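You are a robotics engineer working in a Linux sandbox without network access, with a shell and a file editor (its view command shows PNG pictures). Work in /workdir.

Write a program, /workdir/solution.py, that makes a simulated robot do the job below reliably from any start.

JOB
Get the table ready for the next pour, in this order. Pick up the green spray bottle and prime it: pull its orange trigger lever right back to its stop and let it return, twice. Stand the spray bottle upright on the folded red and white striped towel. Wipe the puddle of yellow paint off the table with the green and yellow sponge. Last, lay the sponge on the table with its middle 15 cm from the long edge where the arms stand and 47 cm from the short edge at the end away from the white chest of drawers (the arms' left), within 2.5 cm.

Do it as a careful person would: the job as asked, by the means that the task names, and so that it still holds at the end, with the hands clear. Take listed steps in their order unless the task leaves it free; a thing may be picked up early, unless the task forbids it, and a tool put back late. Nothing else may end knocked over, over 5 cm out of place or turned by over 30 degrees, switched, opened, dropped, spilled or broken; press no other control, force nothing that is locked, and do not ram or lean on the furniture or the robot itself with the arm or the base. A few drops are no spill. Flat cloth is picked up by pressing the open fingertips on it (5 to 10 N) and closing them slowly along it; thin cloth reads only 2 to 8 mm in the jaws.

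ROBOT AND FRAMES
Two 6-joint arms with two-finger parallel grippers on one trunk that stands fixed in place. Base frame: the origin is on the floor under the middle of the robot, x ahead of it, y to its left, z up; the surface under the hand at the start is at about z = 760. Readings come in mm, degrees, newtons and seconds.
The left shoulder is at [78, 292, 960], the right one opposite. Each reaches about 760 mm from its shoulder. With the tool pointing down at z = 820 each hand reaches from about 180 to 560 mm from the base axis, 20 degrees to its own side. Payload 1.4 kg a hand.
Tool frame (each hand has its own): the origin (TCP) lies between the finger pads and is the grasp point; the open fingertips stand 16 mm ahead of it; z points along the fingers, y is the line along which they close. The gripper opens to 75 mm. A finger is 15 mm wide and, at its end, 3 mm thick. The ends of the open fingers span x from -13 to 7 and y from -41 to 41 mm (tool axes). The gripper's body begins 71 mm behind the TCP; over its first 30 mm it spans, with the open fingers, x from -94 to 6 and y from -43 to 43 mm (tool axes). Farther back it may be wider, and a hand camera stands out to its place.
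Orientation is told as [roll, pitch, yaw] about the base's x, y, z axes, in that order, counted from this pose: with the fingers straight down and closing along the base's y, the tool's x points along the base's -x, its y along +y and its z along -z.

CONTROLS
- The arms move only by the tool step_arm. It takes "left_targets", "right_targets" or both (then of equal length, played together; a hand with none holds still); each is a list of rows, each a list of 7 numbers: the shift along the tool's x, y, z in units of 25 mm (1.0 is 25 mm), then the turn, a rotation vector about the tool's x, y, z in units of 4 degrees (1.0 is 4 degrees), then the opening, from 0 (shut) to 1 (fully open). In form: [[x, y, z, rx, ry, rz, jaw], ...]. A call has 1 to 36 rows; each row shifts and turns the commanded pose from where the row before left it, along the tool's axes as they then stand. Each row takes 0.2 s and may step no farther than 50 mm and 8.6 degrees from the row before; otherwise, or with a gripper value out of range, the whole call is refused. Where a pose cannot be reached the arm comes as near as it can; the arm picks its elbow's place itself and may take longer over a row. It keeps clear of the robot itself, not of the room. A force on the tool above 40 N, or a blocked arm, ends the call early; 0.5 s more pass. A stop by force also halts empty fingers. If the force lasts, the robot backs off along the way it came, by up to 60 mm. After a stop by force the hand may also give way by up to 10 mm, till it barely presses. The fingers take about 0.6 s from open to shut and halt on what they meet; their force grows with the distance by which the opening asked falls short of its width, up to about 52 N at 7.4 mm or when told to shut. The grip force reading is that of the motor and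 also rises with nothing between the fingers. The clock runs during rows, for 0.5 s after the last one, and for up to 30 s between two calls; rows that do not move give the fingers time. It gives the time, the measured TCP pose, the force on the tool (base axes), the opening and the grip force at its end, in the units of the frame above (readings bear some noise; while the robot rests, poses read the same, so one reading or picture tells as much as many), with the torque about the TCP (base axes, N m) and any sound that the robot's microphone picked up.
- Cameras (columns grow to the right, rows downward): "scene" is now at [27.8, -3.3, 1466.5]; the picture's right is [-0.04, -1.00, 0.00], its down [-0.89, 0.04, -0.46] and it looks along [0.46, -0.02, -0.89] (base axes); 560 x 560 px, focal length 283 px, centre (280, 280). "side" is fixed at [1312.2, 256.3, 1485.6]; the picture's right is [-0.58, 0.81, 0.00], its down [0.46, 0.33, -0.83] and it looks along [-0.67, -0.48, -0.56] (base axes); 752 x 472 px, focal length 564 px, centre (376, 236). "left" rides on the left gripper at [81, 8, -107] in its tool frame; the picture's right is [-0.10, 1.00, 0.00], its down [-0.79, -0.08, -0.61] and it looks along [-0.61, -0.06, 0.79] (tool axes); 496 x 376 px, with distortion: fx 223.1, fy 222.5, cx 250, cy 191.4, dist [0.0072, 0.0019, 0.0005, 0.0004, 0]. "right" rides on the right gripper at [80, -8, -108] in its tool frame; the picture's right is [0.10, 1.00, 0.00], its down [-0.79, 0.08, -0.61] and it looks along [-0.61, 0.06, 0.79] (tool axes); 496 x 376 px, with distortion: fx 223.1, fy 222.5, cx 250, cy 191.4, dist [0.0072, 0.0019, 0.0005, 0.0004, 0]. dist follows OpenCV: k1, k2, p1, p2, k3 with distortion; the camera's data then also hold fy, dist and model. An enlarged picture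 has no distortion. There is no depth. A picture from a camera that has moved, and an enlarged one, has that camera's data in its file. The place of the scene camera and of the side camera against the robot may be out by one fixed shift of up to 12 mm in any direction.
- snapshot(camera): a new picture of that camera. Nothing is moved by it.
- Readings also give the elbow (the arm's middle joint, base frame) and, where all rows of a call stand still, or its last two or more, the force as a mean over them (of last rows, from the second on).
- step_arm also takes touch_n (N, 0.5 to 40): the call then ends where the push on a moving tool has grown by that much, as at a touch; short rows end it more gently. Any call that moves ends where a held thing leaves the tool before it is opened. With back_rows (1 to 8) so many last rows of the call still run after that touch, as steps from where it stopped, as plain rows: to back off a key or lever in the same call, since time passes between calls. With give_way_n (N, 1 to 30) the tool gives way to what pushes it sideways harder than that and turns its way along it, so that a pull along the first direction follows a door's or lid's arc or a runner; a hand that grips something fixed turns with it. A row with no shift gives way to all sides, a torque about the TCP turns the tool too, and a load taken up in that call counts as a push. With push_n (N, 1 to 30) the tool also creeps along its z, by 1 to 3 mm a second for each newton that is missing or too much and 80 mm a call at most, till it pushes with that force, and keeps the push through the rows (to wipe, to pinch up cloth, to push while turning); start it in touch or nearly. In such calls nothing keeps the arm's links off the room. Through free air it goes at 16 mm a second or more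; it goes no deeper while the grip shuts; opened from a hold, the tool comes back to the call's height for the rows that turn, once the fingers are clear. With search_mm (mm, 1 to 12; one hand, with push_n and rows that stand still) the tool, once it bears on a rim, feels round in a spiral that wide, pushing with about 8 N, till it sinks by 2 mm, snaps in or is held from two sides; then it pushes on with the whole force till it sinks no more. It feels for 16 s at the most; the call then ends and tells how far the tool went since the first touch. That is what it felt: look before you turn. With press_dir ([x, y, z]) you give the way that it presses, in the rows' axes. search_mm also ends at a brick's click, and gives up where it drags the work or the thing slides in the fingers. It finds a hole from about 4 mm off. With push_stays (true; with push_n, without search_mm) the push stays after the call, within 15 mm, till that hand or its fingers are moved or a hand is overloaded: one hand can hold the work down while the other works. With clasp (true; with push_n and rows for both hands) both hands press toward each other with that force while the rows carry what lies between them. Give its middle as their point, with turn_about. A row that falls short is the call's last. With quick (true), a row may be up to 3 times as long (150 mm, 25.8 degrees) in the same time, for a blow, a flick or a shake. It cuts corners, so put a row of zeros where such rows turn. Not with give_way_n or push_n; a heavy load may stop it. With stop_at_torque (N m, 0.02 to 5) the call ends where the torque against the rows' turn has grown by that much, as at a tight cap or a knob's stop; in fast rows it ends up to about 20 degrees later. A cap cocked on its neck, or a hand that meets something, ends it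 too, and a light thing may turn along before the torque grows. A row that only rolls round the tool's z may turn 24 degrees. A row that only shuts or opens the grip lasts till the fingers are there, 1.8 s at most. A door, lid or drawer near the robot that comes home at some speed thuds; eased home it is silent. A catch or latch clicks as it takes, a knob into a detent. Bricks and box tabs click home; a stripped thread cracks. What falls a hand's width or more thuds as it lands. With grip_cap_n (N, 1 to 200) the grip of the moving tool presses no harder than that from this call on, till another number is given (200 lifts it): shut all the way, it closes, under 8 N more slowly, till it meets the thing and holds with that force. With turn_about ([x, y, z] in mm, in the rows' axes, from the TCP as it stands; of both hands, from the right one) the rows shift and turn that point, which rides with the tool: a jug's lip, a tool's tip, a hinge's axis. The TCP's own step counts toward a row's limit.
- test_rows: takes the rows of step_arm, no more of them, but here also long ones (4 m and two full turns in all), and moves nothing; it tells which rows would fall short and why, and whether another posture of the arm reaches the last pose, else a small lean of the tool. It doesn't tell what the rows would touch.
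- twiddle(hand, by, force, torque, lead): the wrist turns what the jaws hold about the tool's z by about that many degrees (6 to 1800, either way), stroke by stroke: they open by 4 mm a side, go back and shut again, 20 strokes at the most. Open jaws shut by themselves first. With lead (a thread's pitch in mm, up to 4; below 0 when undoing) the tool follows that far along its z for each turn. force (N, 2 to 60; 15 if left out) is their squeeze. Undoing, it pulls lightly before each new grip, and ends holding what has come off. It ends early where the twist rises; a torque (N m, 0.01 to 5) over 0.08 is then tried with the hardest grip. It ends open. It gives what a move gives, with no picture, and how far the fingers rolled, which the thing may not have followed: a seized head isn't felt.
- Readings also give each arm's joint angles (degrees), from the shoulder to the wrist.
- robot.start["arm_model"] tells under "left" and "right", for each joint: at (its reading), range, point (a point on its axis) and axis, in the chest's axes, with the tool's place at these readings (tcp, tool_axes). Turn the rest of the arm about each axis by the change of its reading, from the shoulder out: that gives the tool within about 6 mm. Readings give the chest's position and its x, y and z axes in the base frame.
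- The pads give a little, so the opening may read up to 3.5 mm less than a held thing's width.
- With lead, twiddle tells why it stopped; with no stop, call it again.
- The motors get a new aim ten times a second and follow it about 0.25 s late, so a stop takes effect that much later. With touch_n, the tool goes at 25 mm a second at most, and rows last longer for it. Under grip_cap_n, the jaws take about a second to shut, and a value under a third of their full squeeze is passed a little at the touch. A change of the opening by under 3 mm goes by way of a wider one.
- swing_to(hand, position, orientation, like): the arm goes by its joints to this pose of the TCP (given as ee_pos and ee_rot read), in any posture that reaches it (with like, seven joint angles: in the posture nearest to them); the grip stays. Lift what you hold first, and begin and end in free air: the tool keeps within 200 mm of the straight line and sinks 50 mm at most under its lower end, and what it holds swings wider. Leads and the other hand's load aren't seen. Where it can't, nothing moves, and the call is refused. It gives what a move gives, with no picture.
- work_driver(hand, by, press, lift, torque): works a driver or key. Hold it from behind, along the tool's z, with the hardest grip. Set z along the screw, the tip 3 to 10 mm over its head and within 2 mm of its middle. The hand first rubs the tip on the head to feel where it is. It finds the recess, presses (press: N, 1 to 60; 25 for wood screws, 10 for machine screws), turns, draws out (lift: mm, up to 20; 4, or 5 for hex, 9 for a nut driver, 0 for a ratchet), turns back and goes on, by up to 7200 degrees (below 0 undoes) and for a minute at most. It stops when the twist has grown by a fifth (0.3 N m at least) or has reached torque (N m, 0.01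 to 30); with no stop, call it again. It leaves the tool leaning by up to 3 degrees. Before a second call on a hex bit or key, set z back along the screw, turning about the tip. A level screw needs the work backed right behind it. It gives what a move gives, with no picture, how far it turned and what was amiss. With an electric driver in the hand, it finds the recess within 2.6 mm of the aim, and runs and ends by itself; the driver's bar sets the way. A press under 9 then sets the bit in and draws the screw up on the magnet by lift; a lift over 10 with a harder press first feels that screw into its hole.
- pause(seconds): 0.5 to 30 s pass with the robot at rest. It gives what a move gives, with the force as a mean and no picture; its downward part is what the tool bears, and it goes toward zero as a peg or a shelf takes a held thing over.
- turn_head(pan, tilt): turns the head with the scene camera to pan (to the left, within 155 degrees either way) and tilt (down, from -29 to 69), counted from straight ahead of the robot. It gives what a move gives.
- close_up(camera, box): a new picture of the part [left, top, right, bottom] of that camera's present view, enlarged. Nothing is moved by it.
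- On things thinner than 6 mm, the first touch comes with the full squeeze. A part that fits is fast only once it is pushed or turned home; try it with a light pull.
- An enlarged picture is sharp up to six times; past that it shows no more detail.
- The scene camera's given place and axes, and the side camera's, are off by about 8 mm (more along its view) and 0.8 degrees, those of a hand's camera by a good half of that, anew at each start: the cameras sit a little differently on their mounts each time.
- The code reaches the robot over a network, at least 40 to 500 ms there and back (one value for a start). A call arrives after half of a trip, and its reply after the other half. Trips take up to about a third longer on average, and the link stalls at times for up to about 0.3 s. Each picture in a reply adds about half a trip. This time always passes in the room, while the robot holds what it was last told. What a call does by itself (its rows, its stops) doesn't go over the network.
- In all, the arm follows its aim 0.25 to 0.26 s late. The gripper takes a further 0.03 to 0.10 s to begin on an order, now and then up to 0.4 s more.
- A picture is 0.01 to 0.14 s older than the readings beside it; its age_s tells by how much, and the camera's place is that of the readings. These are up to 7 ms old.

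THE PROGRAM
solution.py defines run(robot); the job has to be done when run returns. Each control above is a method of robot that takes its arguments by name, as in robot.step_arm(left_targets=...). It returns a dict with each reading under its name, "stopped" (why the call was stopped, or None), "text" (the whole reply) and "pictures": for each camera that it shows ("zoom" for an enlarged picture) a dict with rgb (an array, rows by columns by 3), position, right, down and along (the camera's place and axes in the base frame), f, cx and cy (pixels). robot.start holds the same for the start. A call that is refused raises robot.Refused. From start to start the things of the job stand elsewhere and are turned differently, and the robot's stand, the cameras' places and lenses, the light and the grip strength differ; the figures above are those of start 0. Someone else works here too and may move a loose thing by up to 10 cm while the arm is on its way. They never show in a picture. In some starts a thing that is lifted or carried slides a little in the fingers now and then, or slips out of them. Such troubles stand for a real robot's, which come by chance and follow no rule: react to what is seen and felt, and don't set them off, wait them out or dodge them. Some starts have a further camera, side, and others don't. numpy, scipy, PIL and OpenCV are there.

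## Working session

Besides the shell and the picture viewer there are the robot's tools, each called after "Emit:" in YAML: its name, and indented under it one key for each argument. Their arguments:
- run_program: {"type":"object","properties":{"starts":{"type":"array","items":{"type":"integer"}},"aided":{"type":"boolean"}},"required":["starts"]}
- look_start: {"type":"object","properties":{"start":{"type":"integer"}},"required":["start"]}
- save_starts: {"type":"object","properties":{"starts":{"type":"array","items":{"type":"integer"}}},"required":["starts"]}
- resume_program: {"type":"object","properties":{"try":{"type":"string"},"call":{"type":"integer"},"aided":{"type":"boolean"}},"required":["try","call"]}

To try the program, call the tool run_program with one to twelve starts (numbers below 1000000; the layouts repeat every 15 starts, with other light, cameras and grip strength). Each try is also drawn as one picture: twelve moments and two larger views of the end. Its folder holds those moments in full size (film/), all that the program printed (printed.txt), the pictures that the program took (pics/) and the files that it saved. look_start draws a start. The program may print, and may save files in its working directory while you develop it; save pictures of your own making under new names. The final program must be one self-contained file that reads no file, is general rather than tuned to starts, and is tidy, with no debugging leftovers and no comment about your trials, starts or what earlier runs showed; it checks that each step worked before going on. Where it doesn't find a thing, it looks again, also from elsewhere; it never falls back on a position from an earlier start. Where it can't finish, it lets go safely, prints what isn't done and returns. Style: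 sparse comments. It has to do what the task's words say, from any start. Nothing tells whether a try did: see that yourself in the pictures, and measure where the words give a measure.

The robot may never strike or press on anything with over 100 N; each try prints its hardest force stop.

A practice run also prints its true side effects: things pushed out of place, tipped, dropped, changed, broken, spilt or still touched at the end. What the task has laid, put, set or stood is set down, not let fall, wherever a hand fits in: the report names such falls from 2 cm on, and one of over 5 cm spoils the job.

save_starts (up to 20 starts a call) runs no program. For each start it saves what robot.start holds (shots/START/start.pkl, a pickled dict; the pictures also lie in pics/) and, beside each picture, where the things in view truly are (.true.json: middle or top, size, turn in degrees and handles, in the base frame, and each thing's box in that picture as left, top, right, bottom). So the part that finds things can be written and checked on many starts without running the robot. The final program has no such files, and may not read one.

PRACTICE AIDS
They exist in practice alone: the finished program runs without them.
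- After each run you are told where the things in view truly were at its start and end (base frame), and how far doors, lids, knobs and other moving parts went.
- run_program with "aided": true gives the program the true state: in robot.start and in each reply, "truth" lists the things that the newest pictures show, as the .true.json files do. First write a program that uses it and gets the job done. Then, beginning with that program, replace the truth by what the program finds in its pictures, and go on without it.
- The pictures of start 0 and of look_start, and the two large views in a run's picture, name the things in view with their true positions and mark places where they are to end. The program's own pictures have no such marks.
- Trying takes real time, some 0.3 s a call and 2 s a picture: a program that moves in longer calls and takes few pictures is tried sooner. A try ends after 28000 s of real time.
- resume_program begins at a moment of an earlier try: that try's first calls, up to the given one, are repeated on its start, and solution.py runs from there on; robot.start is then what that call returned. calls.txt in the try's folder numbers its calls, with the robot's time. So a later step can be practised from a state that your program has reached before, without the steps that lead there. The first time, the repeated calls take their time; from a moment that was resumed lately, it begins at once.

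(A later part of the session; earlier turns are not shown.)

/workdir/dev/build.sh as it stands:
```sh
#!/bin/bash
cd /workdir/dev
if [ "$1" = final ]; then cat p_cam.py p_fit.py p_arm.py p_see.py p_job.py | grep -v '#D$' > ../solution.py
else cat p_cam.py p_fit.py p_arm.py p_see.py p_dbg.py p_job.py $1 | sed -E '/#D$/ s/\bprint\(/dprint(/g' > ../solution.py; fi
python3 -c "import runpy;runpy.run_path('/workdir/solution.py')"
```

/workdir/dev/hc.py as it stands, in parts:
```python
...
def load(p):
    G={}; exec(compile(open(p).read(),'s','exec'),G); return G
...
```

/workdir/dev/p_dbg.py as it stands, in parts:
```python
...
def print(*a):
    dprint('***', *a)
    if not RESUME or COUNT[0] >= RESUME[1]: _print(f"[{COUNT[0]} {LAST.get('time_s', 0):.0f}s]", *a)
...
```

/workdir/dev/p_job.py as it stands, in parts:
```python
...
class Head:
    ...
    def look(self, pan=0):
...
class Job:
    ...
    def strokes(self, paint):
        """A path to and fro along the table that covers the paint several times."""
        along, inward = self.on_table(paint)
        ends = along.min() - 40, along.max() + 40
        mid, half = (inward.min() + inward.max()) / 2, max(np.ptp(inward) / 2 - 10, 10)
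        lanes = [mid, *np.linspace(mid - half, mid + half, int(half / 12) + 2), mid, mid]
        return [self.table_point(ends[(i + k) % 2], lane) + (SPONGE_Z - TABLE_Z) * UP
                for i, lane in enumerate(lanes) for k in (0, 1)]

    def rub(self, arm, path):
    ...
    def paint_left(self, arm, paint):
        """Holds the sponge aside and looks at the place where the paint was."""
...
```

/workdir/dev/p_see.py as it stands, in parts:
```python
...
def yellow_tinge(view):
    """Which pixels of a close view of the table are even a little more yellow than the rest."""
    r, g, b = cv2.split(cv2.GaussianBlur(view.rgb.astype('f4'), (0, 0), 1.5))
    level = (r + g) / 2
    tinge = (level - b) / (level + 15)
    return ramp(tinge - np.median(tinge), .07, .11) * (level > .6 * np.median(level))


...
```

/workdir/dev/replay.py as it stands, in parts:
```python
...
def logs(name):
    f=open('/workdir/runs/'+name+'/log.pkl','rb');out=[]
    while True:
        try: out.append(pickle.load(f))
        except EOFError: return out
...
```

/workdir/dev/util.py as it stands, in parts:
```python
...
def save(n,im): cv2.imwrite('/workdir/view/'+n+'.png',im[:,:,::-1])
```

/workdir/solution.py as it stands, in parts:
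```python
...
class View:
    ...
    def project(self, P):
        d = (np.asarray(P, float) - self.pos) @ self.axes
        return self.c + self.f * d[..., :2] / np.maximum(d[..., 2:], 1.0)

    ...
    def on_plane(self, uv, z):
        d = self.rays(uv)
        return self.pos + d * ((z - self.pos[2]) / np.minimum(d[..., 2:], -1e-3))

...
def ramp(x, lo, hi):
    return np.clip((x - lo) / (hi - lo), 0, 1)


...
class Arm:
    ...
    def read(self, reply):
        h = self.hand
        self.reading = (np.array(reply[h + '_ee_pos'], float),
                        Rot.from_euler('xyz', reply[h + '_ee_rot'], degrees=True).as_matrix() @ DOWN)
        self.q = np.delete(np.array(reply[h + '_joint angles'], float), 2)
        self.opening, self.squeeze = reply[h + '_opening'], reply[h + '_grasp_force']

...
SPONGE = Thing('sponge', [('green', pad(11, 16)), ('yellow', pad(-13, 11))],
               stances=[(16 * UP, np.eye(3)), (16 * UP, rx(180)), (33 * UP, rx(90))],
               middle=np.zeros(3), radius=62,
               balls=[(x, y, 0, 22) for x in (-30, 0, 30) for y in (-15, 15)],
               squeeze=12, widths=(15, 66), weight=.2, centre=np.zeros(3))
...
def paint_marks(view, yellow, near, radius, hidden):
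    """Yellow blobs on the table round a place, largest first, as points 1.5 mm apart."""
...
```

View /tmp/d55.png

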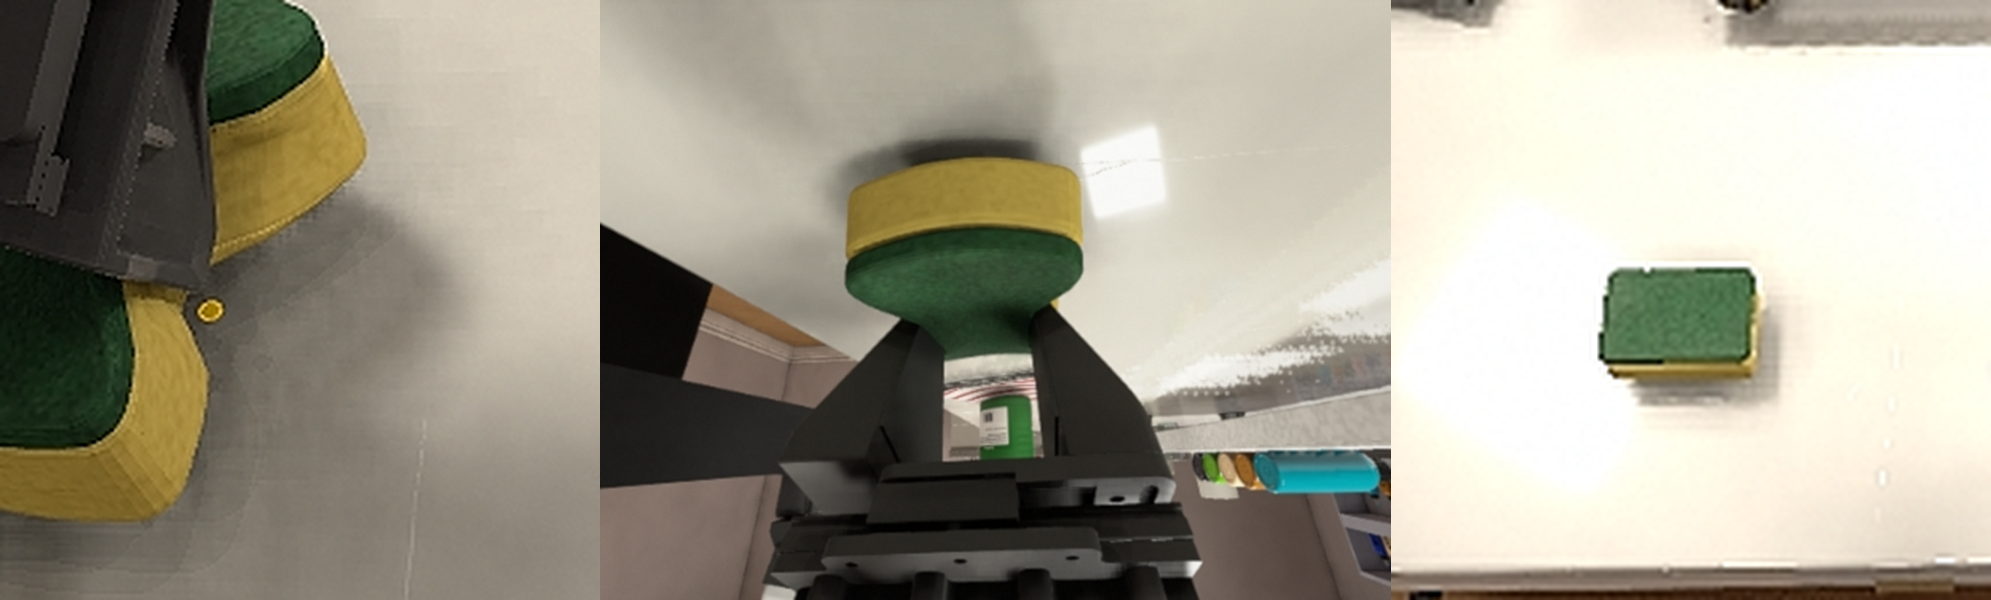

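```bash
cd /workdir; python3 - <<'E'
import json,glob
f=sorted(glob.glob('shots/100/pics/*scene.true.json'))[0]
j=json.load(open(f))
for t in (j if isinstance(j,list) else j.get('things',j)):
    if any(k in json.dumps(t) for k in ('paint','puddle','sponge')): print(t)
E
cat dev/replay.py | head -60; cat > /tmp/scan.py <<'E'
import sys, glob, json
import numpy as np, cv2
from PIL import Image
for run in ('012','014','015','016','017','018','020','024'):
    out=[]
    for d in sorted(glob.glob(f'runs/{run}_start*')):
        zs=sorted(glob.glob(d+'/pics/*_zoom.png'))
        if len(zs)<3: continue
        # paint checks: zooms in which the gripper shows and little green lies at the middle
        for z in zs[-6:]:
            rgb=np.array(Image.open(z).convert('RGB'))
            r,g,b=cv2.split(cv2.GaussianBlur(rgb.astype('f4'),(0,0),1.5))
            c=slice(200,360)
            if ((g-np.maximum(r,b))[c,c]>10).mean()>.02 or (g[c,c]<60).mean()>.2: continue
            lv=(r+g)/2; t=(lv-b)/(lv+15)
            loc=t-cv2.medianBlur(np.clip(t*400+100,0,255).astype('u1'),81).astype('f4')/400+.25
            loc*=lv>.6*np.median(lv)
            out.append(f"{d.split('start')[1]}:{loc[c,c].max():.3f}/{(loc[c,c]>.035).sum()}")
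    print(run,' '.join(out))
E
python3 /tmp/scan.py
```

```text
{'name': 'sponge', 'centre': [347.0, 119.0, 776.0], 'corners': [[377.0, 74.0, 763.0], [377.0, 164.0, 763.0], [317.0, 164.0, 763.0], [317.0, 74.0, 789.0]], 'top_z': 792.0, 'box': [223, 309, 253, 331]}
import pickle,glob,os,sys,runpy
def logs(name):
    f=open('/workdir/runs/'+name+'/log.pkl','rb');out=[]
    while True:
        try: out.append(pickle.load(f))
        except EOFError: return out
class Done(BaseException): pass
class Fake:
    class Refused(Exception): pass
    def __init__(s,name,upto=10**9): s.log=logs(name);s.start=s.log[0][2];s.i=0;s.upto=upto
    def __getattr__(s,n):
        def call(**k):
            s.i+=1
            if s.i>=len(s.log) or s.i>s.upto or s.log[s.i][0]!=n: raise Done(f'{s.i} {n}')
            return s.log[s.i][2]
        return call
def replay(name,upto=10**9,src=None,quiet=True):
    os.environ['REPLAY']='1';os.makedirs('/tmp/rp',exist_ok=True);os.chdir('/tmp/rp');G={}
    exec(compile(open(src or '/workdir/solution.py').read(),'solution.py','exec'),G)
    G['dprint']=(lambda *a:None) if quiet else print
    job=G['Job'](G['Logged'](Fake(name,upto)))
    try: job.do()
    except (Done,G['Trouble']) as e: print('ended',repr(e))
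    G['print']=print
    return job,G
012 10:0.008/0 11:0.010/0 12:0.008/0 13:0.009/0 14:0.007/0 2:0.012/0 4:0.008/0 5:0.010/0 7:0.019/0 8:0.009/0
014 21:0.012/0 22:0.124/168 22:0.010/0 23:0.008/0 24:0.010/0 25:0.008/0 26:0.011/0 27:0.011/0 28:0.011/0 29:0.008/0 30:0.008/0 31:0.010/0 32:0.008/0
015 33:0.008/0 34:0.008/0 35:0.010/0 36:0.013/0 37:0.887/1138 37:0.010/0 38:0.008/0
016 9:0.276/691
017 
018 40:0.009/0 42:0.007/0 43:0.010/0 44:0.008/0 45:0.008/0 46:0.007/0 47:0.007/0 48:0.009/0 49:0.010/0 50:0.011/0
020 31:0.007/0 32:0.010/0 35:0.009/0 37:0.164/639 37:0.023/0 4:0.008/0 41:0.007/0 46:0.008/0 51:0.010/0
024 52:0.109/176 53:0.008/0 54:0.010/0 55:0.007/0 56:0.012/0 57:0.009/0 58:0.009/0 59:0.009/0 60:0.090/534 61:0.007/0 62:0.009/0 63:0.870/3480 63:0.008/0
```

```bash
cd /workdir; python3 - <<'E'
from PIL import Image
import glob
fs=[sorted(glob.glob('runs/024_start63/pics/*_zoom.png'))[-4],sorted(glob.glob('runs/020_start37/pics/*_zoom.png'))[-4],sorted(glob.glob('runs/020_start37/pics/*_zoom.png'))[-3],sorted(glob.glob('runs/015_start37/pics/*_zoom.png'))[-4]]
print(fs)
M=Image.new('RGB',(1800,450))
for i,f in enumerate(fs): M.paste(Image.open(f).resize((450,450)),(450*i,0))
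M.save('/tmp/r.png')
E
cd dev; python3 - <<'E'
from replay import logs
import numpy as np
for name in ('020_start37','020_start46','020_start41'):
    L=logs(name)
    print(name,len(L))
    idx=[i for i,(n,k,r) in enumerate(L) if k.get('grip_cap_n')==12][0]
    for i in range(idx,min(idx+24,len(L))):
        n,k,r=L[i]
        if n!='step_arm': continue
        print(i,len(k['left_targets']),r['left_ee_pos'],r['left_ee_rot'],r['left_opening'],r['left_ft_force'])
E
```

```text
['runs/024_start63/pics/175_zoom.png', 'runs/020_start37/pics/186_zoom.png', 'runs/020_start37/pics/205_zoom.png', 'runs/015_start37/pics/252_zoom.png']
020_start37 204
144 8 [429.2, 222.9, 783.3] [5.0, -31.8, -90.9] 44.2 [-0.9, -0.4, 1.7]
146 8 [430.2, 223.4, 790.7] [4.6, -32.0, -90.7] 41.7 [1.3, 0.0, -2.7]
147 4 [431.3, 223.6, 803.0] [4.2, -32.0, -90.3] 41.7 [-1.3, -0.8, -2.9]
148 32 [577.9, 170.4, 803.8] [4.6, -31.6, -30.7] 41.7 [-4.3, 1.4, 0.7]
150 7 [577.8, 169.1, 791.7] [4.5, -31.5, -30.4] 41.7 [-1.9, 1.2, 2.3]
151 8 [577.7, 169.8, 786.7] [4.4, -31.4, -30.3] 41.7 [1.5, -0.1, 8.4]
152 17 [575.8, 81.9, 787.6] [12.6, -24.8, -29.5] 32.8 [-10.0, 12.9, 10.2]
153 3 [573.4, 78.6, 790.0] [13.3, -28.3, -29.8] 32.9 [9.4, 4.4, 8.3]
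154 17 [566.1, 150.1, 787.5] [1.7, -34.1, -31.0] 33.2 [4.4, -4.5, 4.1]
155 3 [569.0, 155.7, 785.8] [0.8, -31.2, -30.1] 33.2 [-6.6, -0.7, 7.2]
156 17 [570.1, 90.1, 787.0] [13.7, -22.4, -29.8] 32.7 [4.3, 5.5, 11.6]
157 3 [573.8, 85.9, 785.7] [12.0, -20.6, -30.4] 33.1 [-8.9, 9.9, 11.6]
158 17 [591.9, 149.6, 786.8] [0.1, -33.1, -30.5] 33.1 [2.6, -2.7, 3.8]
159 3 [586.3, 154.8, 788.1] [2.7, -34.6, -30.7] 33.1 [6.2, -3.0, 2.5]
160 17 [579.6, 79.3, 787.9] [12.3, -25.8, -29.4] 33.1 [-7.2, 9.7, 8.3]
161 17 [581.5, 147.7, 787.2] [1.5, -34.3, -31.0] 33.2 [5.4, -4.1, 3.1]
162 7 [581.7, 162.2, 791.7] [3.0, -33.0, -30.8] 33.2 [-3.9, -0.3, -0.2]
163 6 [573.9, 169.5, 800.3] [3.2, -30.1, -30.1] 33.1 [0.1, 0.6, -2.6]
165 7 [576.4, 230.1, 800.8] [3.9, -30.1, -30.1] 33.1 [1.9, -1.0, -0.8]
167 13 [572.4, 119.1, 804.9] [4.5, -31.0, -30.5] 33.1 [-4.8, 2.1, 0.2]
020_start46 683
643 8 [284.7, 166.6, 783.1] [1.1, -11.2, -49.4] 42.1 [0.3, -0.1, 1.2]
645 8 [285.8, 165.1, 792.1] [1.1, -11.1, -49.5] 42.0 [0.1, 0.8, -1.9]
646 4 [284.6, 164.4, 806.4] [1.1, -11.1, -49.6] 42.0 [1.0, -0.2, -1.4]
647 17 [390.9, 280.6, 802.3] [0.9, -9.8, -69.4] 42.0 [-3.7, -0.5, 0.6]
649 7 [388.7, 281.5, 787.8] [1.2, -10.5, -68.9] 42.0 [-0.3, -0.4, 1.1]
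650 8 [387.5, 281.5, 780.8] [1.1, -10.6, -68.9] 42.1 [0.6, 0.4, 4.8]
651 17 [479.1, 187.7, 780.3] [-1.5, -7.2, -67.9] 42.1 [-7.6, 3.4, 4.3]
652 3 [478.0, 178.6, 780.0] [1.3, -7.2, -68.0] 42.1 [5.6, 2.4, 3.5]
653 17 [384.6, 263.1, 781.1] [2.2, -11.9, -69.6] 42.0 [4.1, -1.5, 1.8]
654 3 [385.7, 273.1, 780.3] [-0.2, -11.7, -69.2] 42.0 [-3.9, -2.9, 2.7]
655 17 [478.6, 186.6, 779.6] [-1.5, -7.4, -67.9] 42.1 [-6.2, 3.8, 4.4]
656 3 [485.9, 191.3, 779.4] [-2.9, -7.8, -68.4] 42.0 [-7.3, 1.1, 5.5]
657 17 [409.6, 287.2, 780.6] [2.0, -12.3, -69.9] 42.0 [4.9, -2.6, 0.9]
658 3 [398.3, 282.3, 781.2] [3.0, -11.1, -69.5] 42.0 [4.4, 0.4, 1.7]
659 17 [479.7, 187.6, 779.4] [-1.6, -7.3, -68.2] 42.1 [-7.4, 3.3, 4.6]
660 17 [396.7, 276.1, 780.8] [2.4, -12.2, -69.7] 42.0 [1.2, -2.6, 2.9]
661 7 [393.2, 278.8, 787.3] [1.4, -11.1, -69.5] 42.0 [3.7, 0.1, -0.8]
662 6 [388.9, 280.0, 805.4] [1.0, -10.9, -69.3] 42.0 [-0.1, -0.5, -3.9]
664 7 [349.9, 321.9, 805.7] [1.0, -10.2, -69.2] 42.0 [4.4, -0.1, -0.8]
666 18 [311.7, 157.8, 803.5] [1.4, -10.5, -49.0] 42.0 [-4.1, 3.7, 0.9]
020_start41 185
143 8 [360.2, 228.0, 778.9] [1.1, -29.5, -91.9] 44.1 [1.4, 0.5, 1.2]
145 8 [360.0, 227.6, 787.4] [0.8, -29.7, -91.8] 41.5 [0.2, 0.7, -2.5]
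146 4 [359.5, 227.4, 801.0] [0.5, -29.7, -91.7] 41.5 [0.0, -0.1, -2.8]
147 36 [465.6, 223.3, 799.3] [0.7, -29.2, -12.7] 41.5 [-4.5, 1.6, 0.7]
148 10 [480.8, 221.9, 798.9] [1.1, -29.1, -2.2] 41.5 [-4.2, 1.0, 0.6]
150 7 [479.0, 221.8, 786.0] [1.0, -29.0, -2.1] 41.5 [0.3, 0.1, 2.3]
151 7 [477.3, 221.6, 779.9] [0.9, -28.5, -1.7] 41.6 [-0.7, 1.1, 6.1]
152 17 [478.2, 108.9, 782.5] [9.0, -27.9, -3.1] 32.6 [-3.1, 7.4, 8.2]
153 3 [472.5, 94.6, 782.8] [6.0, -30.6, -2.0] 33.0 [8.0, 0.3, 2.1]
154 17 [462.6, 208.3, 780.4] [-1.9, -29.1, -1.9] 33.1 [3.7, -4.3, 3.4]
155 3 [466.7, 210.9, 779.1] [-1.5, -26.1, -2.2] 33.1 [-6.1, -1.1, 7.5]
156 17 [473.5, 111.0, 782.6] [9.6, -26.8, -3.5] 32.4 [-5.4, 7.5, 8.4]
157 3 [476.4, 109.6, 782.0] [9.3, -23.5, -4.6] 32.4 [-10.5, 7.2, 10.5]
158 17 [496.4, 207.0, 780.2] [-2.4, -28.9, -1.8] 33.1 [3.4, -3.8, 2.5]
159 3 [485.4, 213.6, 781.4] [-0.8, -30.1, -1.5] 33.1 [7.1, -1.9, 1.0]
160 17 [478.7, 104.8, 782.4] [7.6, -27.8, -2.7] 32.7 [-5.3, 9.4, 7.8]
161 17 [478.7, 209.4, 780.6] [-2.1, -28.8, -1.6] 32.8 [3.4, -3.3, 1.8]
162 8 [481.0, 217.6, 785.5] [-0.5, -28.9, -1.6] 32.7 [-0.9, -0.9, -0.9]
163 7 [476.9, 220.7, 801.6] [0.3, -27.8, -1.8] 32.7 [-0.6, -0.1, -3.1]
165 7 [476.2, 277.2, 801.4] [0.9, -27.8, -1.7] 32.7 [4.5, -1.6, -1.9]
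```

View /tmp/r.png

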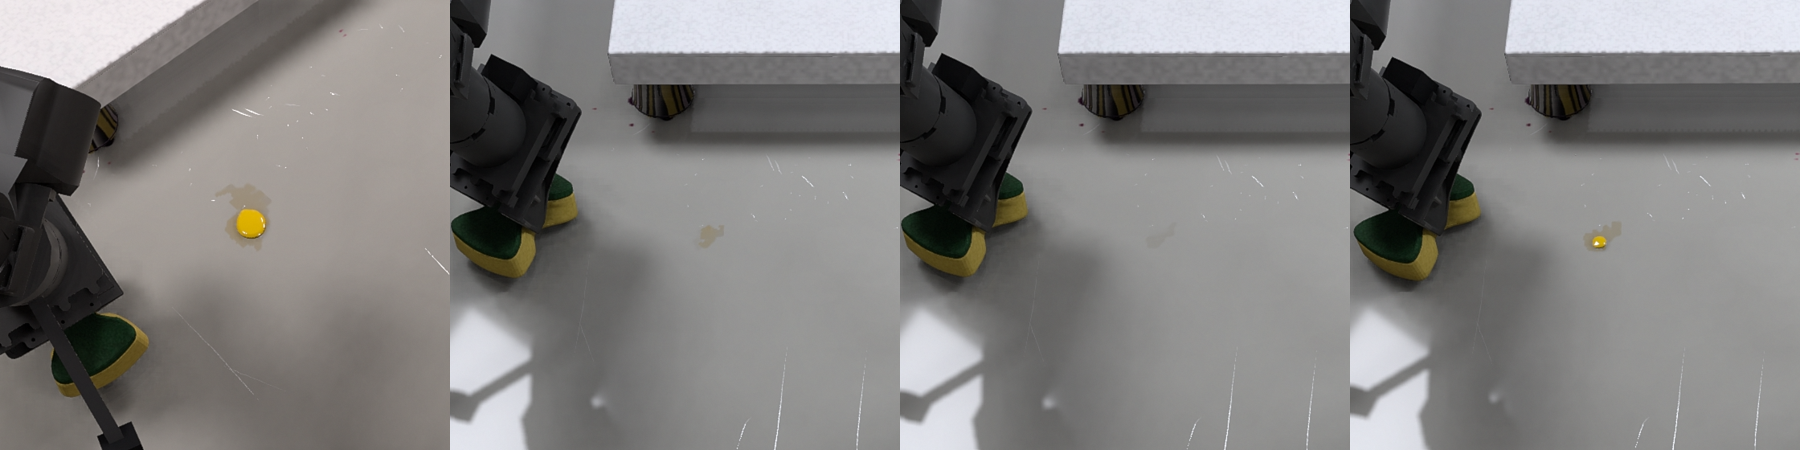

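```bash
cd /workdir; cat > /tmp/scan2.py <<'E'
import sys, glob, json, runpy
import numpy as np, cv2
from PIL import Image
G=runpy.run_path('/workdir/solution.py')
res=[]
for run in ('012','014','015','016','017','018','020','024'):
    for d in sorted(glob.glob(f'runs/{run}_start*')):
        zs=sorted(glob.glob(d+'/pics/*_zoom.png'))
        for z in zs[-6:]:
            rgb=np.array(Image.open(z).convert('RGB'))
            r,g,b=cv2.split(cv2.GaussianBlur(rgb.astype('f4'),(0,0),1.5))
            c=slice(200,360)
            if ((g-np.maximum(r,b))[c,c]>10).mean()>.02 or (g[c,c]<60).mean()>.2: continue
            j=json.load(open(z[:-4]+'.json')); j['rgb']=rgb; v=G['View'](j)
            centre=v.on_plane(np.array([280,280.]),761)
            lv=(r+g)/2; t=(lv-b)/(lv+15); ok=lv>.6*np.median(lv)
            glo=(t-np.median(t))*ok
            loc=(t-cv2.medianBlur(np.clip(t*400+100,0,255).astype('u1'),201).astype('f4')/400+.25)*ok
            row=[]
            for img in (glo,loc):
                P,s=G['top_view'](v,img,761,1.5,centre[0]+np.array([-80,80]),centre[1]+np.array([-80,80]))
                dist=np.linalg.norm((P-centre)[...,:2],axis=-1)
                row+=[np.sort(s[dist<rad])[-6] for rad in (45,60,80)]
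            res.append((d[5:],row))
res.sort(key=lambda x:-x[1][3])
for n,row in res[:14]: print(n,np.round(row,3))
A=np.array([r for n,r in res if r[3]<.02]); print(len(A),'clean: max',A.max(0).round(3),'median',np.median(A,0).round(3))
E
python3 /tmp/scan2.py; grep -n "yellow_tinge\|def paint_left\|def wipe\|#D" dev/p_see.py dev/p_job.py | grep -i "tinge\|paint\|wipe"
```

```text
024_start63 [0.88  0.88  0.88  0.882 0.882 0.882]
015_start37 [0.798 0.798 0.798 0.798 0.798 0.798]
016_start9 [0.439 0.504 0.679 0.412 0.502 0.604]
020_start37 [0.146 0.146 0.146 0.147 0.147 0.147]
014_start22 [0.105 0.105 0.105 0.106 0.106 0.106]
024_start52 [0.092 0.092 0.092 0.094 0.094 0.094]
024_start60 [0.083 0.083 0.083 0.084 0.084 0.084]
020_start37 [0.021 0.021 0.026 0.022 0.022 0.023]
012_start7 [0.016 0.016 0.018 0.017 0.017 0.018]
015_start35 [0.011 0.015 0.027 0.009 0.011 0.021]
020_start32 [0.01  0.013 0.018 0.009 0.01  0.011]
018_start50 [0.01  0.013 0.019 0.008 0.009 0.015]
015_start37 [0.01  0.011 0.026 0.008 0.009 0.022]
015_start38 [0.01  0.013 0.017 0.008 0.009 0.01 ]
55 clean: max [0.016 0.016 0.232 0.017 0.017 0.232] median [0.006 0.01  0.017 0.007 0.009 0.012]
dev/p_see.py:204:def yellow_tinge(view):
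dev/p_job.py:620:    def paint_left(self, arm, paint):
dev/p_job.py:636:        marks = [mark for mark in paint_marks(view, yellow_tinge(view), centre, 80, [(SPONGE, arm.carried)])
dev/p_job.py:641:    def wipe(self):
dev/p_job.py:648:        print('paint', len(paint), paint.mean(0)) #D
```

```bash
cd /workdir/dev; cp ../solution.py /workdir/dev/solution_run024.py.bak; python3 - <<'E'
s=open('p_see.py').read()
s=s.replace('''def yellow_tinge(view):
    """Which pixels of a close view of the table are even a little more yellow than the rest."""''','''def yellow_tinge(view, least):
    """Which pixels of a close view of the table are more yellow than the rest by at least so much."""''')
s=s.replace('''    return ramp(tinge - np.median(tinge), .07, .11) * (level > .6 * np.median(level))''','''    return ((tinge - np.median(tinge) > least) & (level > .6 * np.median(level))).astype('f4')''')
open('p_see.py','w').write(s)
E
sed -n 616,662p p_job.py; grep -n "WIPE_FORCE =" p_job.py
```

```text
                print('  stroke', arm.carried[0] - P, arm.force, arm.opening); truth(SPONGE, arm.carried) #D
        self.bring(arm, (path[-1], rz(yaw)), 1, load=np.zeros(3))
        self.bring(arm, (path[-1] + 20 * UP, rz(yaw)), 6)

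    def paint_left(self, arm, paint):
        """Holds the sponge aside and looks at the place where the paint was."""
        centre, eye = paint.mean(0), self.head.look().pos
        along, inward = self.on_table(centre)
        options = []
        for du, dn in ((du, dn) for du in (-130, -170, -210, 130) for dn in (0, -50, -100)):
            P = self.table_point(along + du, inward + dn) + (SPONGE_Z + 20 - TABLE_Z) * UP
            yaw, ease = self.best_yaw(arm, arm.hold, [P], yaw_of(arm.carried), self.obstacles(arm))
            if ease > 3:
                balls = arm_balls(arm.hand, joints_for(arm.hand, *compose((P, rz(yaw)), inverse(arm.hold))))
                options.append((min((off_segment(balls[:, :3], eye, centre) - balls[:, 3]).min(), 45), (P, rz(yaw))))
        if not options:
            raise Trouble('the hand cannot get out of the way of the view')
        _, pose = max(options, key=lambda option: option[0])
        self.bring(arm, pose)
        view = self.head.zoom(centre, 130)
        marks = [mark for mark in paint_marks(view, yellow_tinge(view), centre, 80, [(SPONGE, arm.carried)])
                 if len(mark) > 5 and flat_distance(mark.mean(0), arm.carried[0]) > 75]
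        print('aside', pose[0], _, [len(m) for m in marks]); show(SPONGE, view, arm.carried) #D
        return np.vstack(marks) if marks else None

    def wipe(self):
        arm = self.left
        self.find(SPONGE)
        self.find_paint()
        paint = self.paint
        if paint is None:
            raise Trouble('the paint is not to be seen')
        print('paint', len(paint), paint.mean(0)) #D
        self.take_sponge(self.strokes(paint))
        for _ in range(4):
            self.rub(arm, self.strokes(paint))
            paint = self.paint_left(arm, self.paint)
            if paint is None:
                return
        raise Trouble('some paint is left on the table')

    def lay_sponge(self):
        arm = self.left
        goal = self.table_point(GOAL_ALONG - RIM, GOAL_IN) + (SPONGE_Z - TABLE_Z) * UP
        if not arm.thing:
            if flat_distance(self.find(SPONGE)[0], goal) < 9:
                return
10:WIPE_FORCE = 4.5
```

```bash
cd /workdir/dev; python3 - <<'E'
s=open('p_job.py').read()
s=s.replace('''    def paint_left(self, arm, paint):
        """Holds the sponge aside and looks at the place where the paint was."""
        centre, eye = paint.mean(0), self.head.look().pos''','''    def paint_left(self, arm, kinds):
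        """Holds the sponge aside and looks for these kinds of marks where the paint was."""
        centre, eye = self.paint.mean(0), self.head.look().pos''')
s=s.replace('''        marks = [mark for mark in paint_marks(view, yellow_tinge(view), centre, 80, [(SPONGE, arm.carried)])
''','''        marks = [mark for least, radius in kinds
                 for mark in paint_marks(view, yellow_tinge(view, least), centre, radius, [(SPONGE, arm.carried)])
''')
s=s.replace('''        for _ in range(4):
            self.rub(arm, self.strokes(paint))
            paint = self.paint_left(arm, self.paint)
''','''        for kinds in [(PAINT, FILM)] * 3 + [(PAINT,)] * 2:
            self.rub(arm, self.strokes(paint))
            paint = self.paint_left(arm, kinds)
''')
s=s.replace('''WIPE_FORCE = 4.5
''','''WIPE_FORCE = 4.5
PAINT, FILM = (.09, 80), (.035, 45)  # marks left by wiping: their least tinge, and how far out they are sought
''')
open('p_job.py','w').write(s)
E
./build.sh final; diff solution_run024.py.bak ../solution.py; awk 'length>120' ../solution.py | wc -l
```

```text
755,756c755,756
< def yellow_tinge(view):
<     """Which pixels of a close view of the table are even a little more yellow than the rest."""
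---
> def yellow_tinge(view, least):
>     """Which pixels of a close view of the table are more yellow than the rest by at least so much."""
760c760
<     return ramp(tinge - np.median(tinge), .07, .11) * (level > .6 * np.median(level))
---
>     return ((tinge - np.median(tinge) > least) & (level > .6 * np.median(level))).astype('f4')
842a843
> PAINT, FILM = (.09, 80), (.035, 45)  # marks left by wiping: their least tinge, and how far out they are sought
1431,1433c1432,1434
<     def paint_left(self, arm, paint):
<         """Holds the sponge aside and looks at the place where the paint was."""
<         centre, eye = paint.mean(0), self.head.look().pos
---
>     def paint_left(self, arm, kinds):
>         """Holds the sponge aside and looks for these kinds of marks where the paint was."""
>         centre, eye = self.paint.mean(0), self.head.look().pos
1447c1448,1449
<         marks = [mark for mark in paint_marks(view, yellow_tinge(view), centre, 80, [(SPONGE, arm.carried)])
---
>         marks = [mark for least, radius in kinds
>                  for mark in paint_marks(view, yellow_tinge(view, least), centre, radius, [(SPONGE, arm.carried)])
1459c1461
<         for _ in range(4):
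---
>         for kinds in [(PAINT, FILM)] * 3 + [(PAINT,)] * 2:
1461c1463
<             paint = self.paint_left(arm, self.paint)
---
>             paint = self.paint_left(arm, kinds)
0
```

Emit:
run_program:
  starts: [52,60]

```text
start 52: the program ran to its end; ended at 269 s after 179 calls; force stops 0; side effects: none; picture: runs/025_start52/film.png
truly, at the start (base frame, mm): small spray bottle middle [501.0, -7.0, 872.0], turned 173.0 degrees; small spray bottle trigger middle [532.0, -11.0, 940.0], turned to -0.0 degrees (shut 0.0, open 20.0); folded tea towel middle [447.0, -306.0, 768.0], turned 140.0 degrees; sponge middle [431.0, 225.0, 776.0]; table front edge top [405.0, -300.0, 760.0], turned -90.0 degrees
truly, at the end (base frame, mm): small spray bottle middle [454.0, -304.0, 889.0], turned -160.0 degrees; small spray bottle trigger middle [482.0, -294.0, 957.0], turned to -0.0 degrees (shut 0.0, open 20.0); folded tea towel middle [447.0, -306.0, 768.0], turned 140.0 degrees; sponge middle [432.0, 150.0, 776.0]; table front edge top [405.0, -300.0, 760.0], turned -90.0 degrees
truly, parts that move: small spray bottle trigger turns from 0 (shut) to 20 (open) degrees: -0 at the start, -0 to 20 on the way, -0 at the end; teal paint bottle nozzle turns from 0 (shut) to 180 (open) degrees: 0 at the start, 0 to 0 on the way, 0 at the end; gold paint bottle nozzle turns from 0 (shut) to 180 (open) degrees: -0 at the start, -0 to -0 on the way, -0 at the end; green paint bottle nozzle turns from 0 (shut) to 180 (open) degrees: 0 at the start, 0 to 0 on the way, 0 at the end; dryer switch slides from 0 (shut) to 16 (open) mm: -0 at the start, -0 to -0 on the way, -0 at the end
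Done.

start 60: the program ran to its end; ended at 229 s after 171 calls; force stops 0; side effects: none; picture: runs/025_start60/film.png
truly, at the start (base frame, mm): small spray bottle middle [489.0, 43.0, 872.0], turned -145.0 degrees; small spray bottle trigger middle [514.0, 61.0, 940.0], turned to -0.0 degrees (shut 0.0, open 20.0); folded tea towel middle [625.0, -235.0, 768.0], turned 18.0 degrees; sponge middle [293.0, 140.0, 776.0]; table front edge top [605.0, -244.0, 760.0], turned -45.0 degrees; stand cup middle [540.0, 291.0, 786.0], turned -35.0 degrees; hair dryer middle [286.0, 482.0, 789.0], turned -58.0 degrees
truly, at the end (base frame, mm): small spray bottle middle [632.0, -232.0, 889.0], turned -160.0 degrees; small spray bottle trigger middle [661.0, -222.0, 957.0], turned to -0.0 degrees (shut 0.0, open 20.0); folded tea towel middle [625.0, -235.0, 768.0], turned 18.0 degrees; sponge middle [311.0, 92.0, 776.0]; table front edge top [605.0, -244.0, 760.0], turned -45.0 degrees; stand cup middle [540.0, 291.0, 786.0], turned -35.0 degrees; hair dryer middle [286.0, 482.0, 789.0], turned -58.0 degrees
truly, parts that move: small spray bottle trigger turns from 0 (shut) to 20 (open) degrees: -0 at the start, -0 to 20 on the way, -0 at the end; teal paint bottle nozzle turns from 0 (shut) to 180 (open) degrees: 0 at the start, 0 to 0 on the way, 0 at the end; gold paint bottle nozzle turns from 0 (shut) to 180 (open) degrees: -0 at the start, -0 to -0 on the way, -0 at the end
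Done.
```

```bash
cd /workdir; ls runs/025_start52/pics/*zoom.png | wc -l; ls runs/025_start60/pics/*zoom.png | wc -l; python3 - <<'E'
from PIL import Image
import glob
fs=[]
for s in (52,60):
    z=sorted(glob.glob(f'runs/025_start{s}/pics/*_zoom.png')); fs+=z[-4:-2]
print(fs)
M=Image.new('RGB',(1800,450))
for i,f in enumerate(fs): M.paste(Image.open(f).resize((450,450)),(450*i,0))
M.save('/tmp/r.png')
E
sed -i "s/for run in (.*):/for run in sys.argv[1:]:/" /tmp/scan.py; python3 /tmp/scan.py 025
```

```text
23
23
['runs/025_start52/pics/147_zoom.png', 'runs/025_start52/pics/182_zoom.png', 'runs/025_start60/pics/134_zoom.png', 'runs/025_start60/pics/170_zoom.png']
025 52:0.009/0 60:0.047/42
```

View /tmp/r.png

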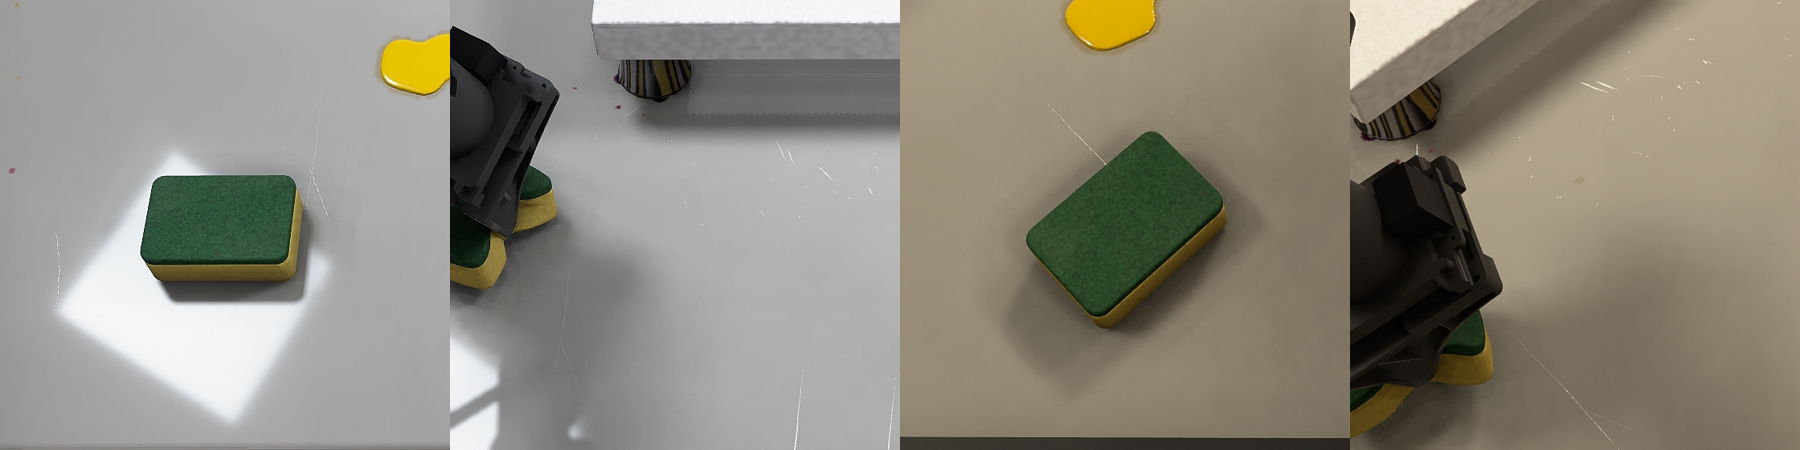

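```bash
cd /workdir/dev; python3 - <<'E'
s=open('p_job.py').read()
a="lanes = [mid, *np.linspace(mid - half, mid + half, int(half / 12) + 2), mid, mid]"
assert a in s
s=s.replace(a,"lanes = [mid, *np.linspace(mid - half, mid + half, int(half / 12) + 2), mid] * 2 + [mid]")
a="if len(mark) > 5 and flat_distance"
assert a in s
s=s.replace(a,"if len(mark) > 2 and flat_distance")
open('p_job.py','w').write(s)
E
./build.sh final; cd ..; cat > /tmp/scan3.py <<'E'
import sys, glob, json, runpy
import numpy as np, cv2
from PIL import Image
G=runpy.run_path('/workdir/solution.py')
n=0;hits=[]
for run in sys.argv[1:]:
    for d in sorted(glob.glob(f'runs/{run}_start*')):
        for z in sorted(glob.glob(d+'/pics/*_zoom.png'))[-7:]:
            rgb=np.array(Image.open(z).convert('RGB'))
            r,g,b=cv2.split(cv2.GaussianBlur(rgb.astype('f4'),(0,0),1.5))
            c=slice(200,360)
            if ((g-np.maximum(r,b))[c,c]>10).mean()>.02 or (g[c,c]<60).mean()>.2: continue
            j=json.load(open(z[:-4]+'.json')); j['rgb']=rgb; v=G['View'](j)
            centre=v.on_plane(np.array([280,280.]),761); n+=1
            m=[[len(k) for k in G['paint_marks'](v,G['yellow_tinge'](v,least),centre,rad,[]) if len(k)>2] for least,rad in (G['PAINT'],G['FILM'])]
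            if any(m): hits.append((d[5:],m))
print(n,'checks'); [print(h) for h in hits]
E
python3 /tmp/scan3.py 012 014 015 018 020 024 025
```

```text
64 checks
('012_start14', [[42], []])
('012_start5', [[6], []])
('014_start22', [[10], [28]])
('014_start30', [[21], []])
('014_start31', [[40], []])
('015_start33', [[20], []])
('015_start37', [[198], [292]])
('018_start44', [[27, 13], []])
('018_start45', [[13], []])
('018_start46', [[50], []])
('018_start48', [[19], []])
('020_start31', [[45], []])
('020_start37', [[81], [165]])
('020_start46', [[53], []])
('024_start52', [[6], [33]])
('024_start59', [[51], []])
('024_start60', [[12], [62, 6]])
('024_start61', [[48], []])
('024_start63', [[518, 20], [724]])
('024_start63', [[20], []])
('025_start60', [[14], [6]])
```

```bash
cd /workdir; cat > /tmp/scan4.py <<'E'
import sys, glob, json, runpy
import numpy as np, cv2
from PIL import Image
G=runpy.run_path('/workdir/solution.py')
tiles=[]
for run in sys.argv[1:]:
    for d in sorted(glob.glob(f'runs/{run}_start*')):
        for z in sorted(glob.glob(d+'/pics/*_zoom.png'))[-7:]:
            rgb=np.array(Image.open(z).convert('RGB'))
            r,g,b=cv2.split(cv2.GaussianBlur(rgb.astype('f4'),(0,0),1.5))
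            c=slice(200,360)
            if ((g-np.maximum(r,b))[c,c]>10).mean()>.02 or (g[c,c]<60).mean()>.2: continue
            j=json.load(open(z[:-4]+'.json')); j['rgb']=rgb; v=G['View'](j)
            centre=v.on_plane(np.array([280,280.]),761)
            ms=[k for k in G['paint_marks'](v,G['yellow_tinge'](v,.09),centre,80,[]) if len(k)>2 and np.linalg.norm(k.mean(0)-centre)>45]
            if ms:
                im=rgb.copy()
                for k in ms: cv2.circle(im,tuple(v.project(k.mean(0)).astype(int).tolist()),16,(255,0,0),3)
                cv2.putText(im,d[5:],(200,540),0,1,(255,0,0),2)
                tiles.append(cv2.resize(im,(280,280),interpolation=cv2.INTER_AREA))
while len(tiles)%6: tiles.append(np.zeros((280,280,3),'u1'))
Image.fromarray(np.vstack([np.hstack(tiles[i:i+6]) for i in range(0,len(tiles),6)])).save('/tmp/r.png')
E
python3 /tmp/scan4.py 012 014 015 018 020 024 025
```

```text
(no output)
```

View /tmp/r.png

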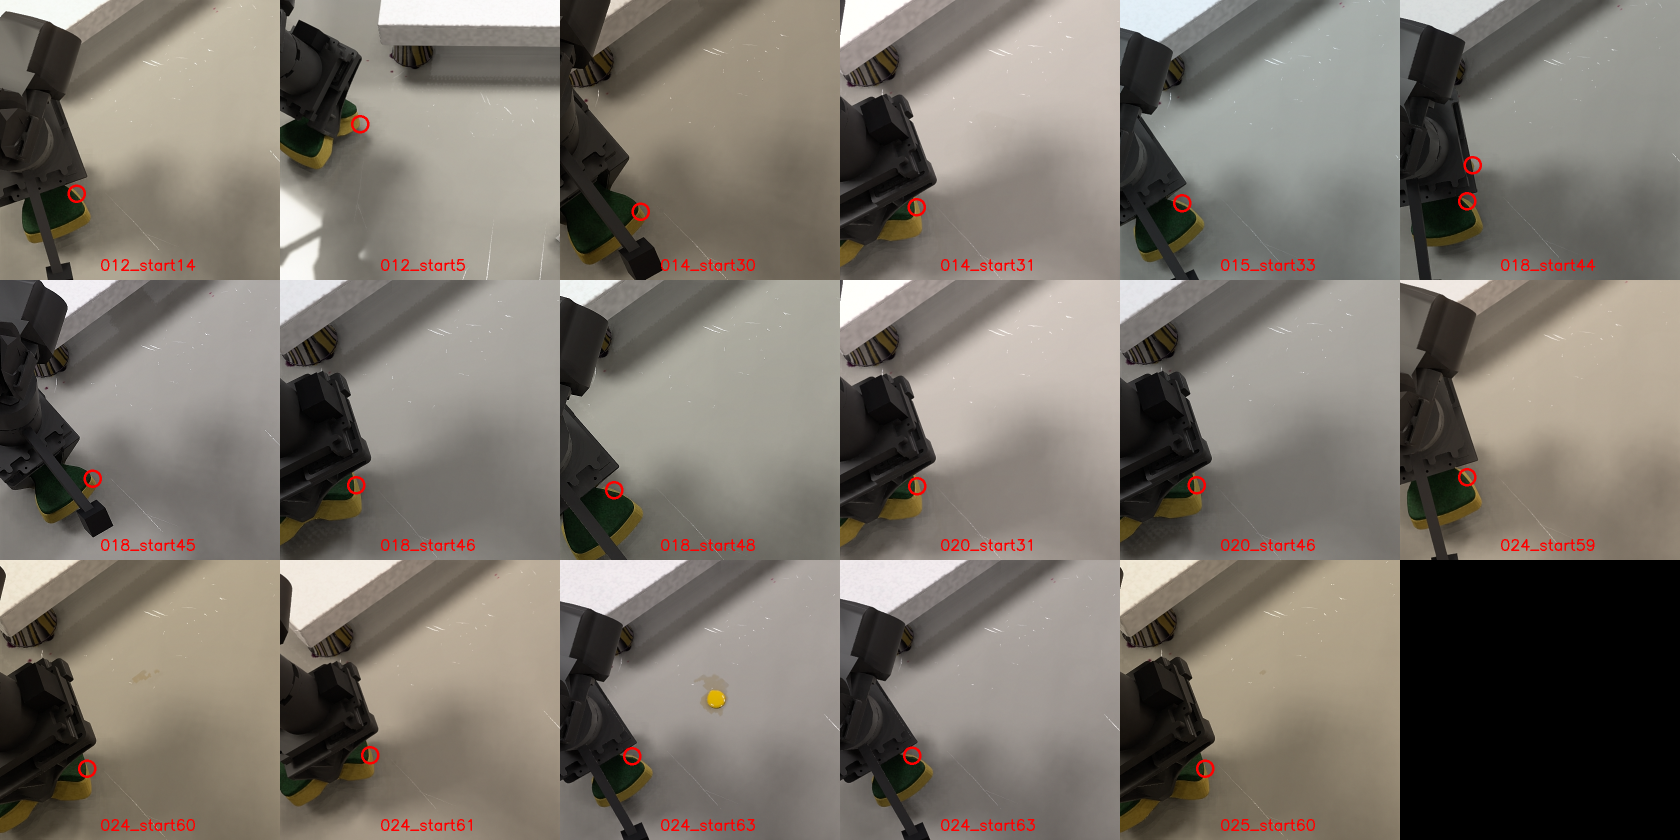

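```bash
cd /workdir/dev; python3 - <<'E'
s=open('p_see.py').read()
a="""    return ((tinge - np.median(tinge) > least) & (level > .6 * np.median(level))).astype('f4')"""
assert a in s
s=s.replace(a,"""    lit = cv2.erode((level > .6 * np.median(level)).astype('f4'), np.ones((11, 11), 'u1'))
    return lit * (tinge - np.median(tinge) > least)""")
open('p_see.py','w').write(s)
E
./build.sh final; cd ..; python3 /tmp/scan3.py 012 014 015 018 020 024 025; awk 'length>120' solution.py | wc -l
```

```text
64 checks
('012_start5', [[6], []])
('014_start22', [[10], [28]])
('014_start30', [[10], []])
('014_start31', [[19], []])
('015_start37', [[198], [292]])
('018_start44', [[4], []])
('018_start45', [[3], []])
('018_start46', [[21], []])
('020_start31', [[22], []])
('020_start37', [[81], [165]])
('020_start46', [[25], []])
('024_start52', [[6], [33]])
('024_start59', [[6], []])
('024_start60', [[], [62, 6]])
('024_start61', [[15], []])
('024_start63', [[518], [724]])
('025_start60', [[], [6]])
0
```

Emit:
run_program:
  starts: [64,65,66,67,68,69,70,71,72,73,74,75]

```text
start 64: the simulator could not run this start; take another

start 65: the simulator could not run this start; take another

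start 66: the simulator could not run this start; take another

start 67: the simulator could not run this start; take another

start 68: the simulator could not run this start; take another

start 69: the simulator could not run this start; take another

start 70: the simulator could not run this start; take another

start 71: the simulator could not run this start; take another

start 72: the simulator could not run this start; take another

start 73: the simulator could not run this start; take another

start 74: the simulator could not run this start; take another

start 75: the simulator could not run this start; take another
```

```bash
cd /workdir; df -h /workdir /tmp | cat; du -sh runs shots 2>/dev/null; ls runs | tail -5; free -g | head -2; python3 -m py_compile solution.py && echo compiles; ps -u $(id -u) -o pid,etime,pcpu,rss,cmd | head
```

```text
Filesystem      Size  Used Avail Use% Mounted on
/dev/vda        252G  9.8G   72G  13% /
/dev/vda        252G  9.8G   72G  13% /
8.0G	runs
348M	shots
026_start71
026_start72
026_start73
026_start74
026_start75
               total        used        free      shared  buff/cache   available
Mem:               3           0           3           0           0           3
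compiles
  PID     ELAPSED %CPU   RSS CMD
  439    07:42:42  0.0  5016 bash /dev/fd/3
 7702       00:00  0.0  3216 bash /dev/fd/3
 7703       00:00  0.0  2920 bash /dev/fd/3
 7714       00:00  0.0  3964 ps -u 1000 -o pid,etime,pcpu,rss,cmd
 7715       00:00  0.0  3276 head
```

```bash
cd /workdir; for s in 64 65 70 75; do echo "== $s"; ls -la runs/026_start$s; ls runs/026_start$s/pics 2>/dev/null | tail -2; tail -2 runs/026_start$s/calls.txt 2>/dev/null; cat runs/026_start$s/printed.txt 2>/dev/null; done
```

```text
== 64
total 100
drwxr-xr-x   4 agent agent  4096 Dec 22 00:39 .
drwxr-xr-x 120 agent agent  4096 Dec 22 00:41 ..
drwxr-xr-x   2 agent agent 12288 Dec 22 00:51 .link
drwxr-xr-x   2 agent agent 12288 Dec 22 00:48 pics
-rw-r--r--   1 agent agent     0 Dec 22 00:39 printed.txt
-rw-r--r--   1 agent agent 67257 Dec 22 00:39 solution.py
207_left.json
207_left.png
== 65
total 92
drwxr-xr-x   4 agent agent  4096 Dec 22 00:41 .
drwxr-xr-x 120 agent agent  4096 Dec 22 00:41 ..
drwxr-xr-x   2 agent agent 12288 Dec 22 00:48 .link
drwxr-xr-x   2 agent agent  4096 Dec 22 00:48 pics
-rw-r--r--   1 agent agent     0 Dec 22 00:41 printed.txt
-rw-r--r--   1 agent agent 67257 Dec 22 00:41 solution.py
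148_left.json
148_left.png
== 70
total 100
drwxr-xr-x   4 agent agent  4096 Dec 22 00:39 .
drwxr-xr-x 120 agent agent  4096 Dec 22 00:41 ..
drwxr-xr-x   2 agent agent 12288 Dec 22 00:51 .link
drwxr-xr-x   2 agent agent 12288 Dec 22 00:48 pics
-rw-r--r--   1 agent agent     0 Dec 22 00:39 printed.txt
-rw-r--r--   1 agent agent 67257 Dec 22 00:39 solution.py
190_left.json
190_left.png
== 75
total 92
drwxr-xr-x   4 agent agent  4096 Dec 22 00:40 .
drwxr-xr-x 120 agent agent  4096 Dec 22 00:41 ..
drwxr-xr-x   2 agent agent 12288 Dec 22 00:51 .link
drwxr-xr-x   2 agent agent  4096 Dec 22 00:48 pics
-rw-r--r--   1 agent agent     0 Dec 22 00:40 printed.txt
-rw-r--r--   1 agent agent 67257 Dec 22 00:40 solution.py
156_left.json
156_left.png
```

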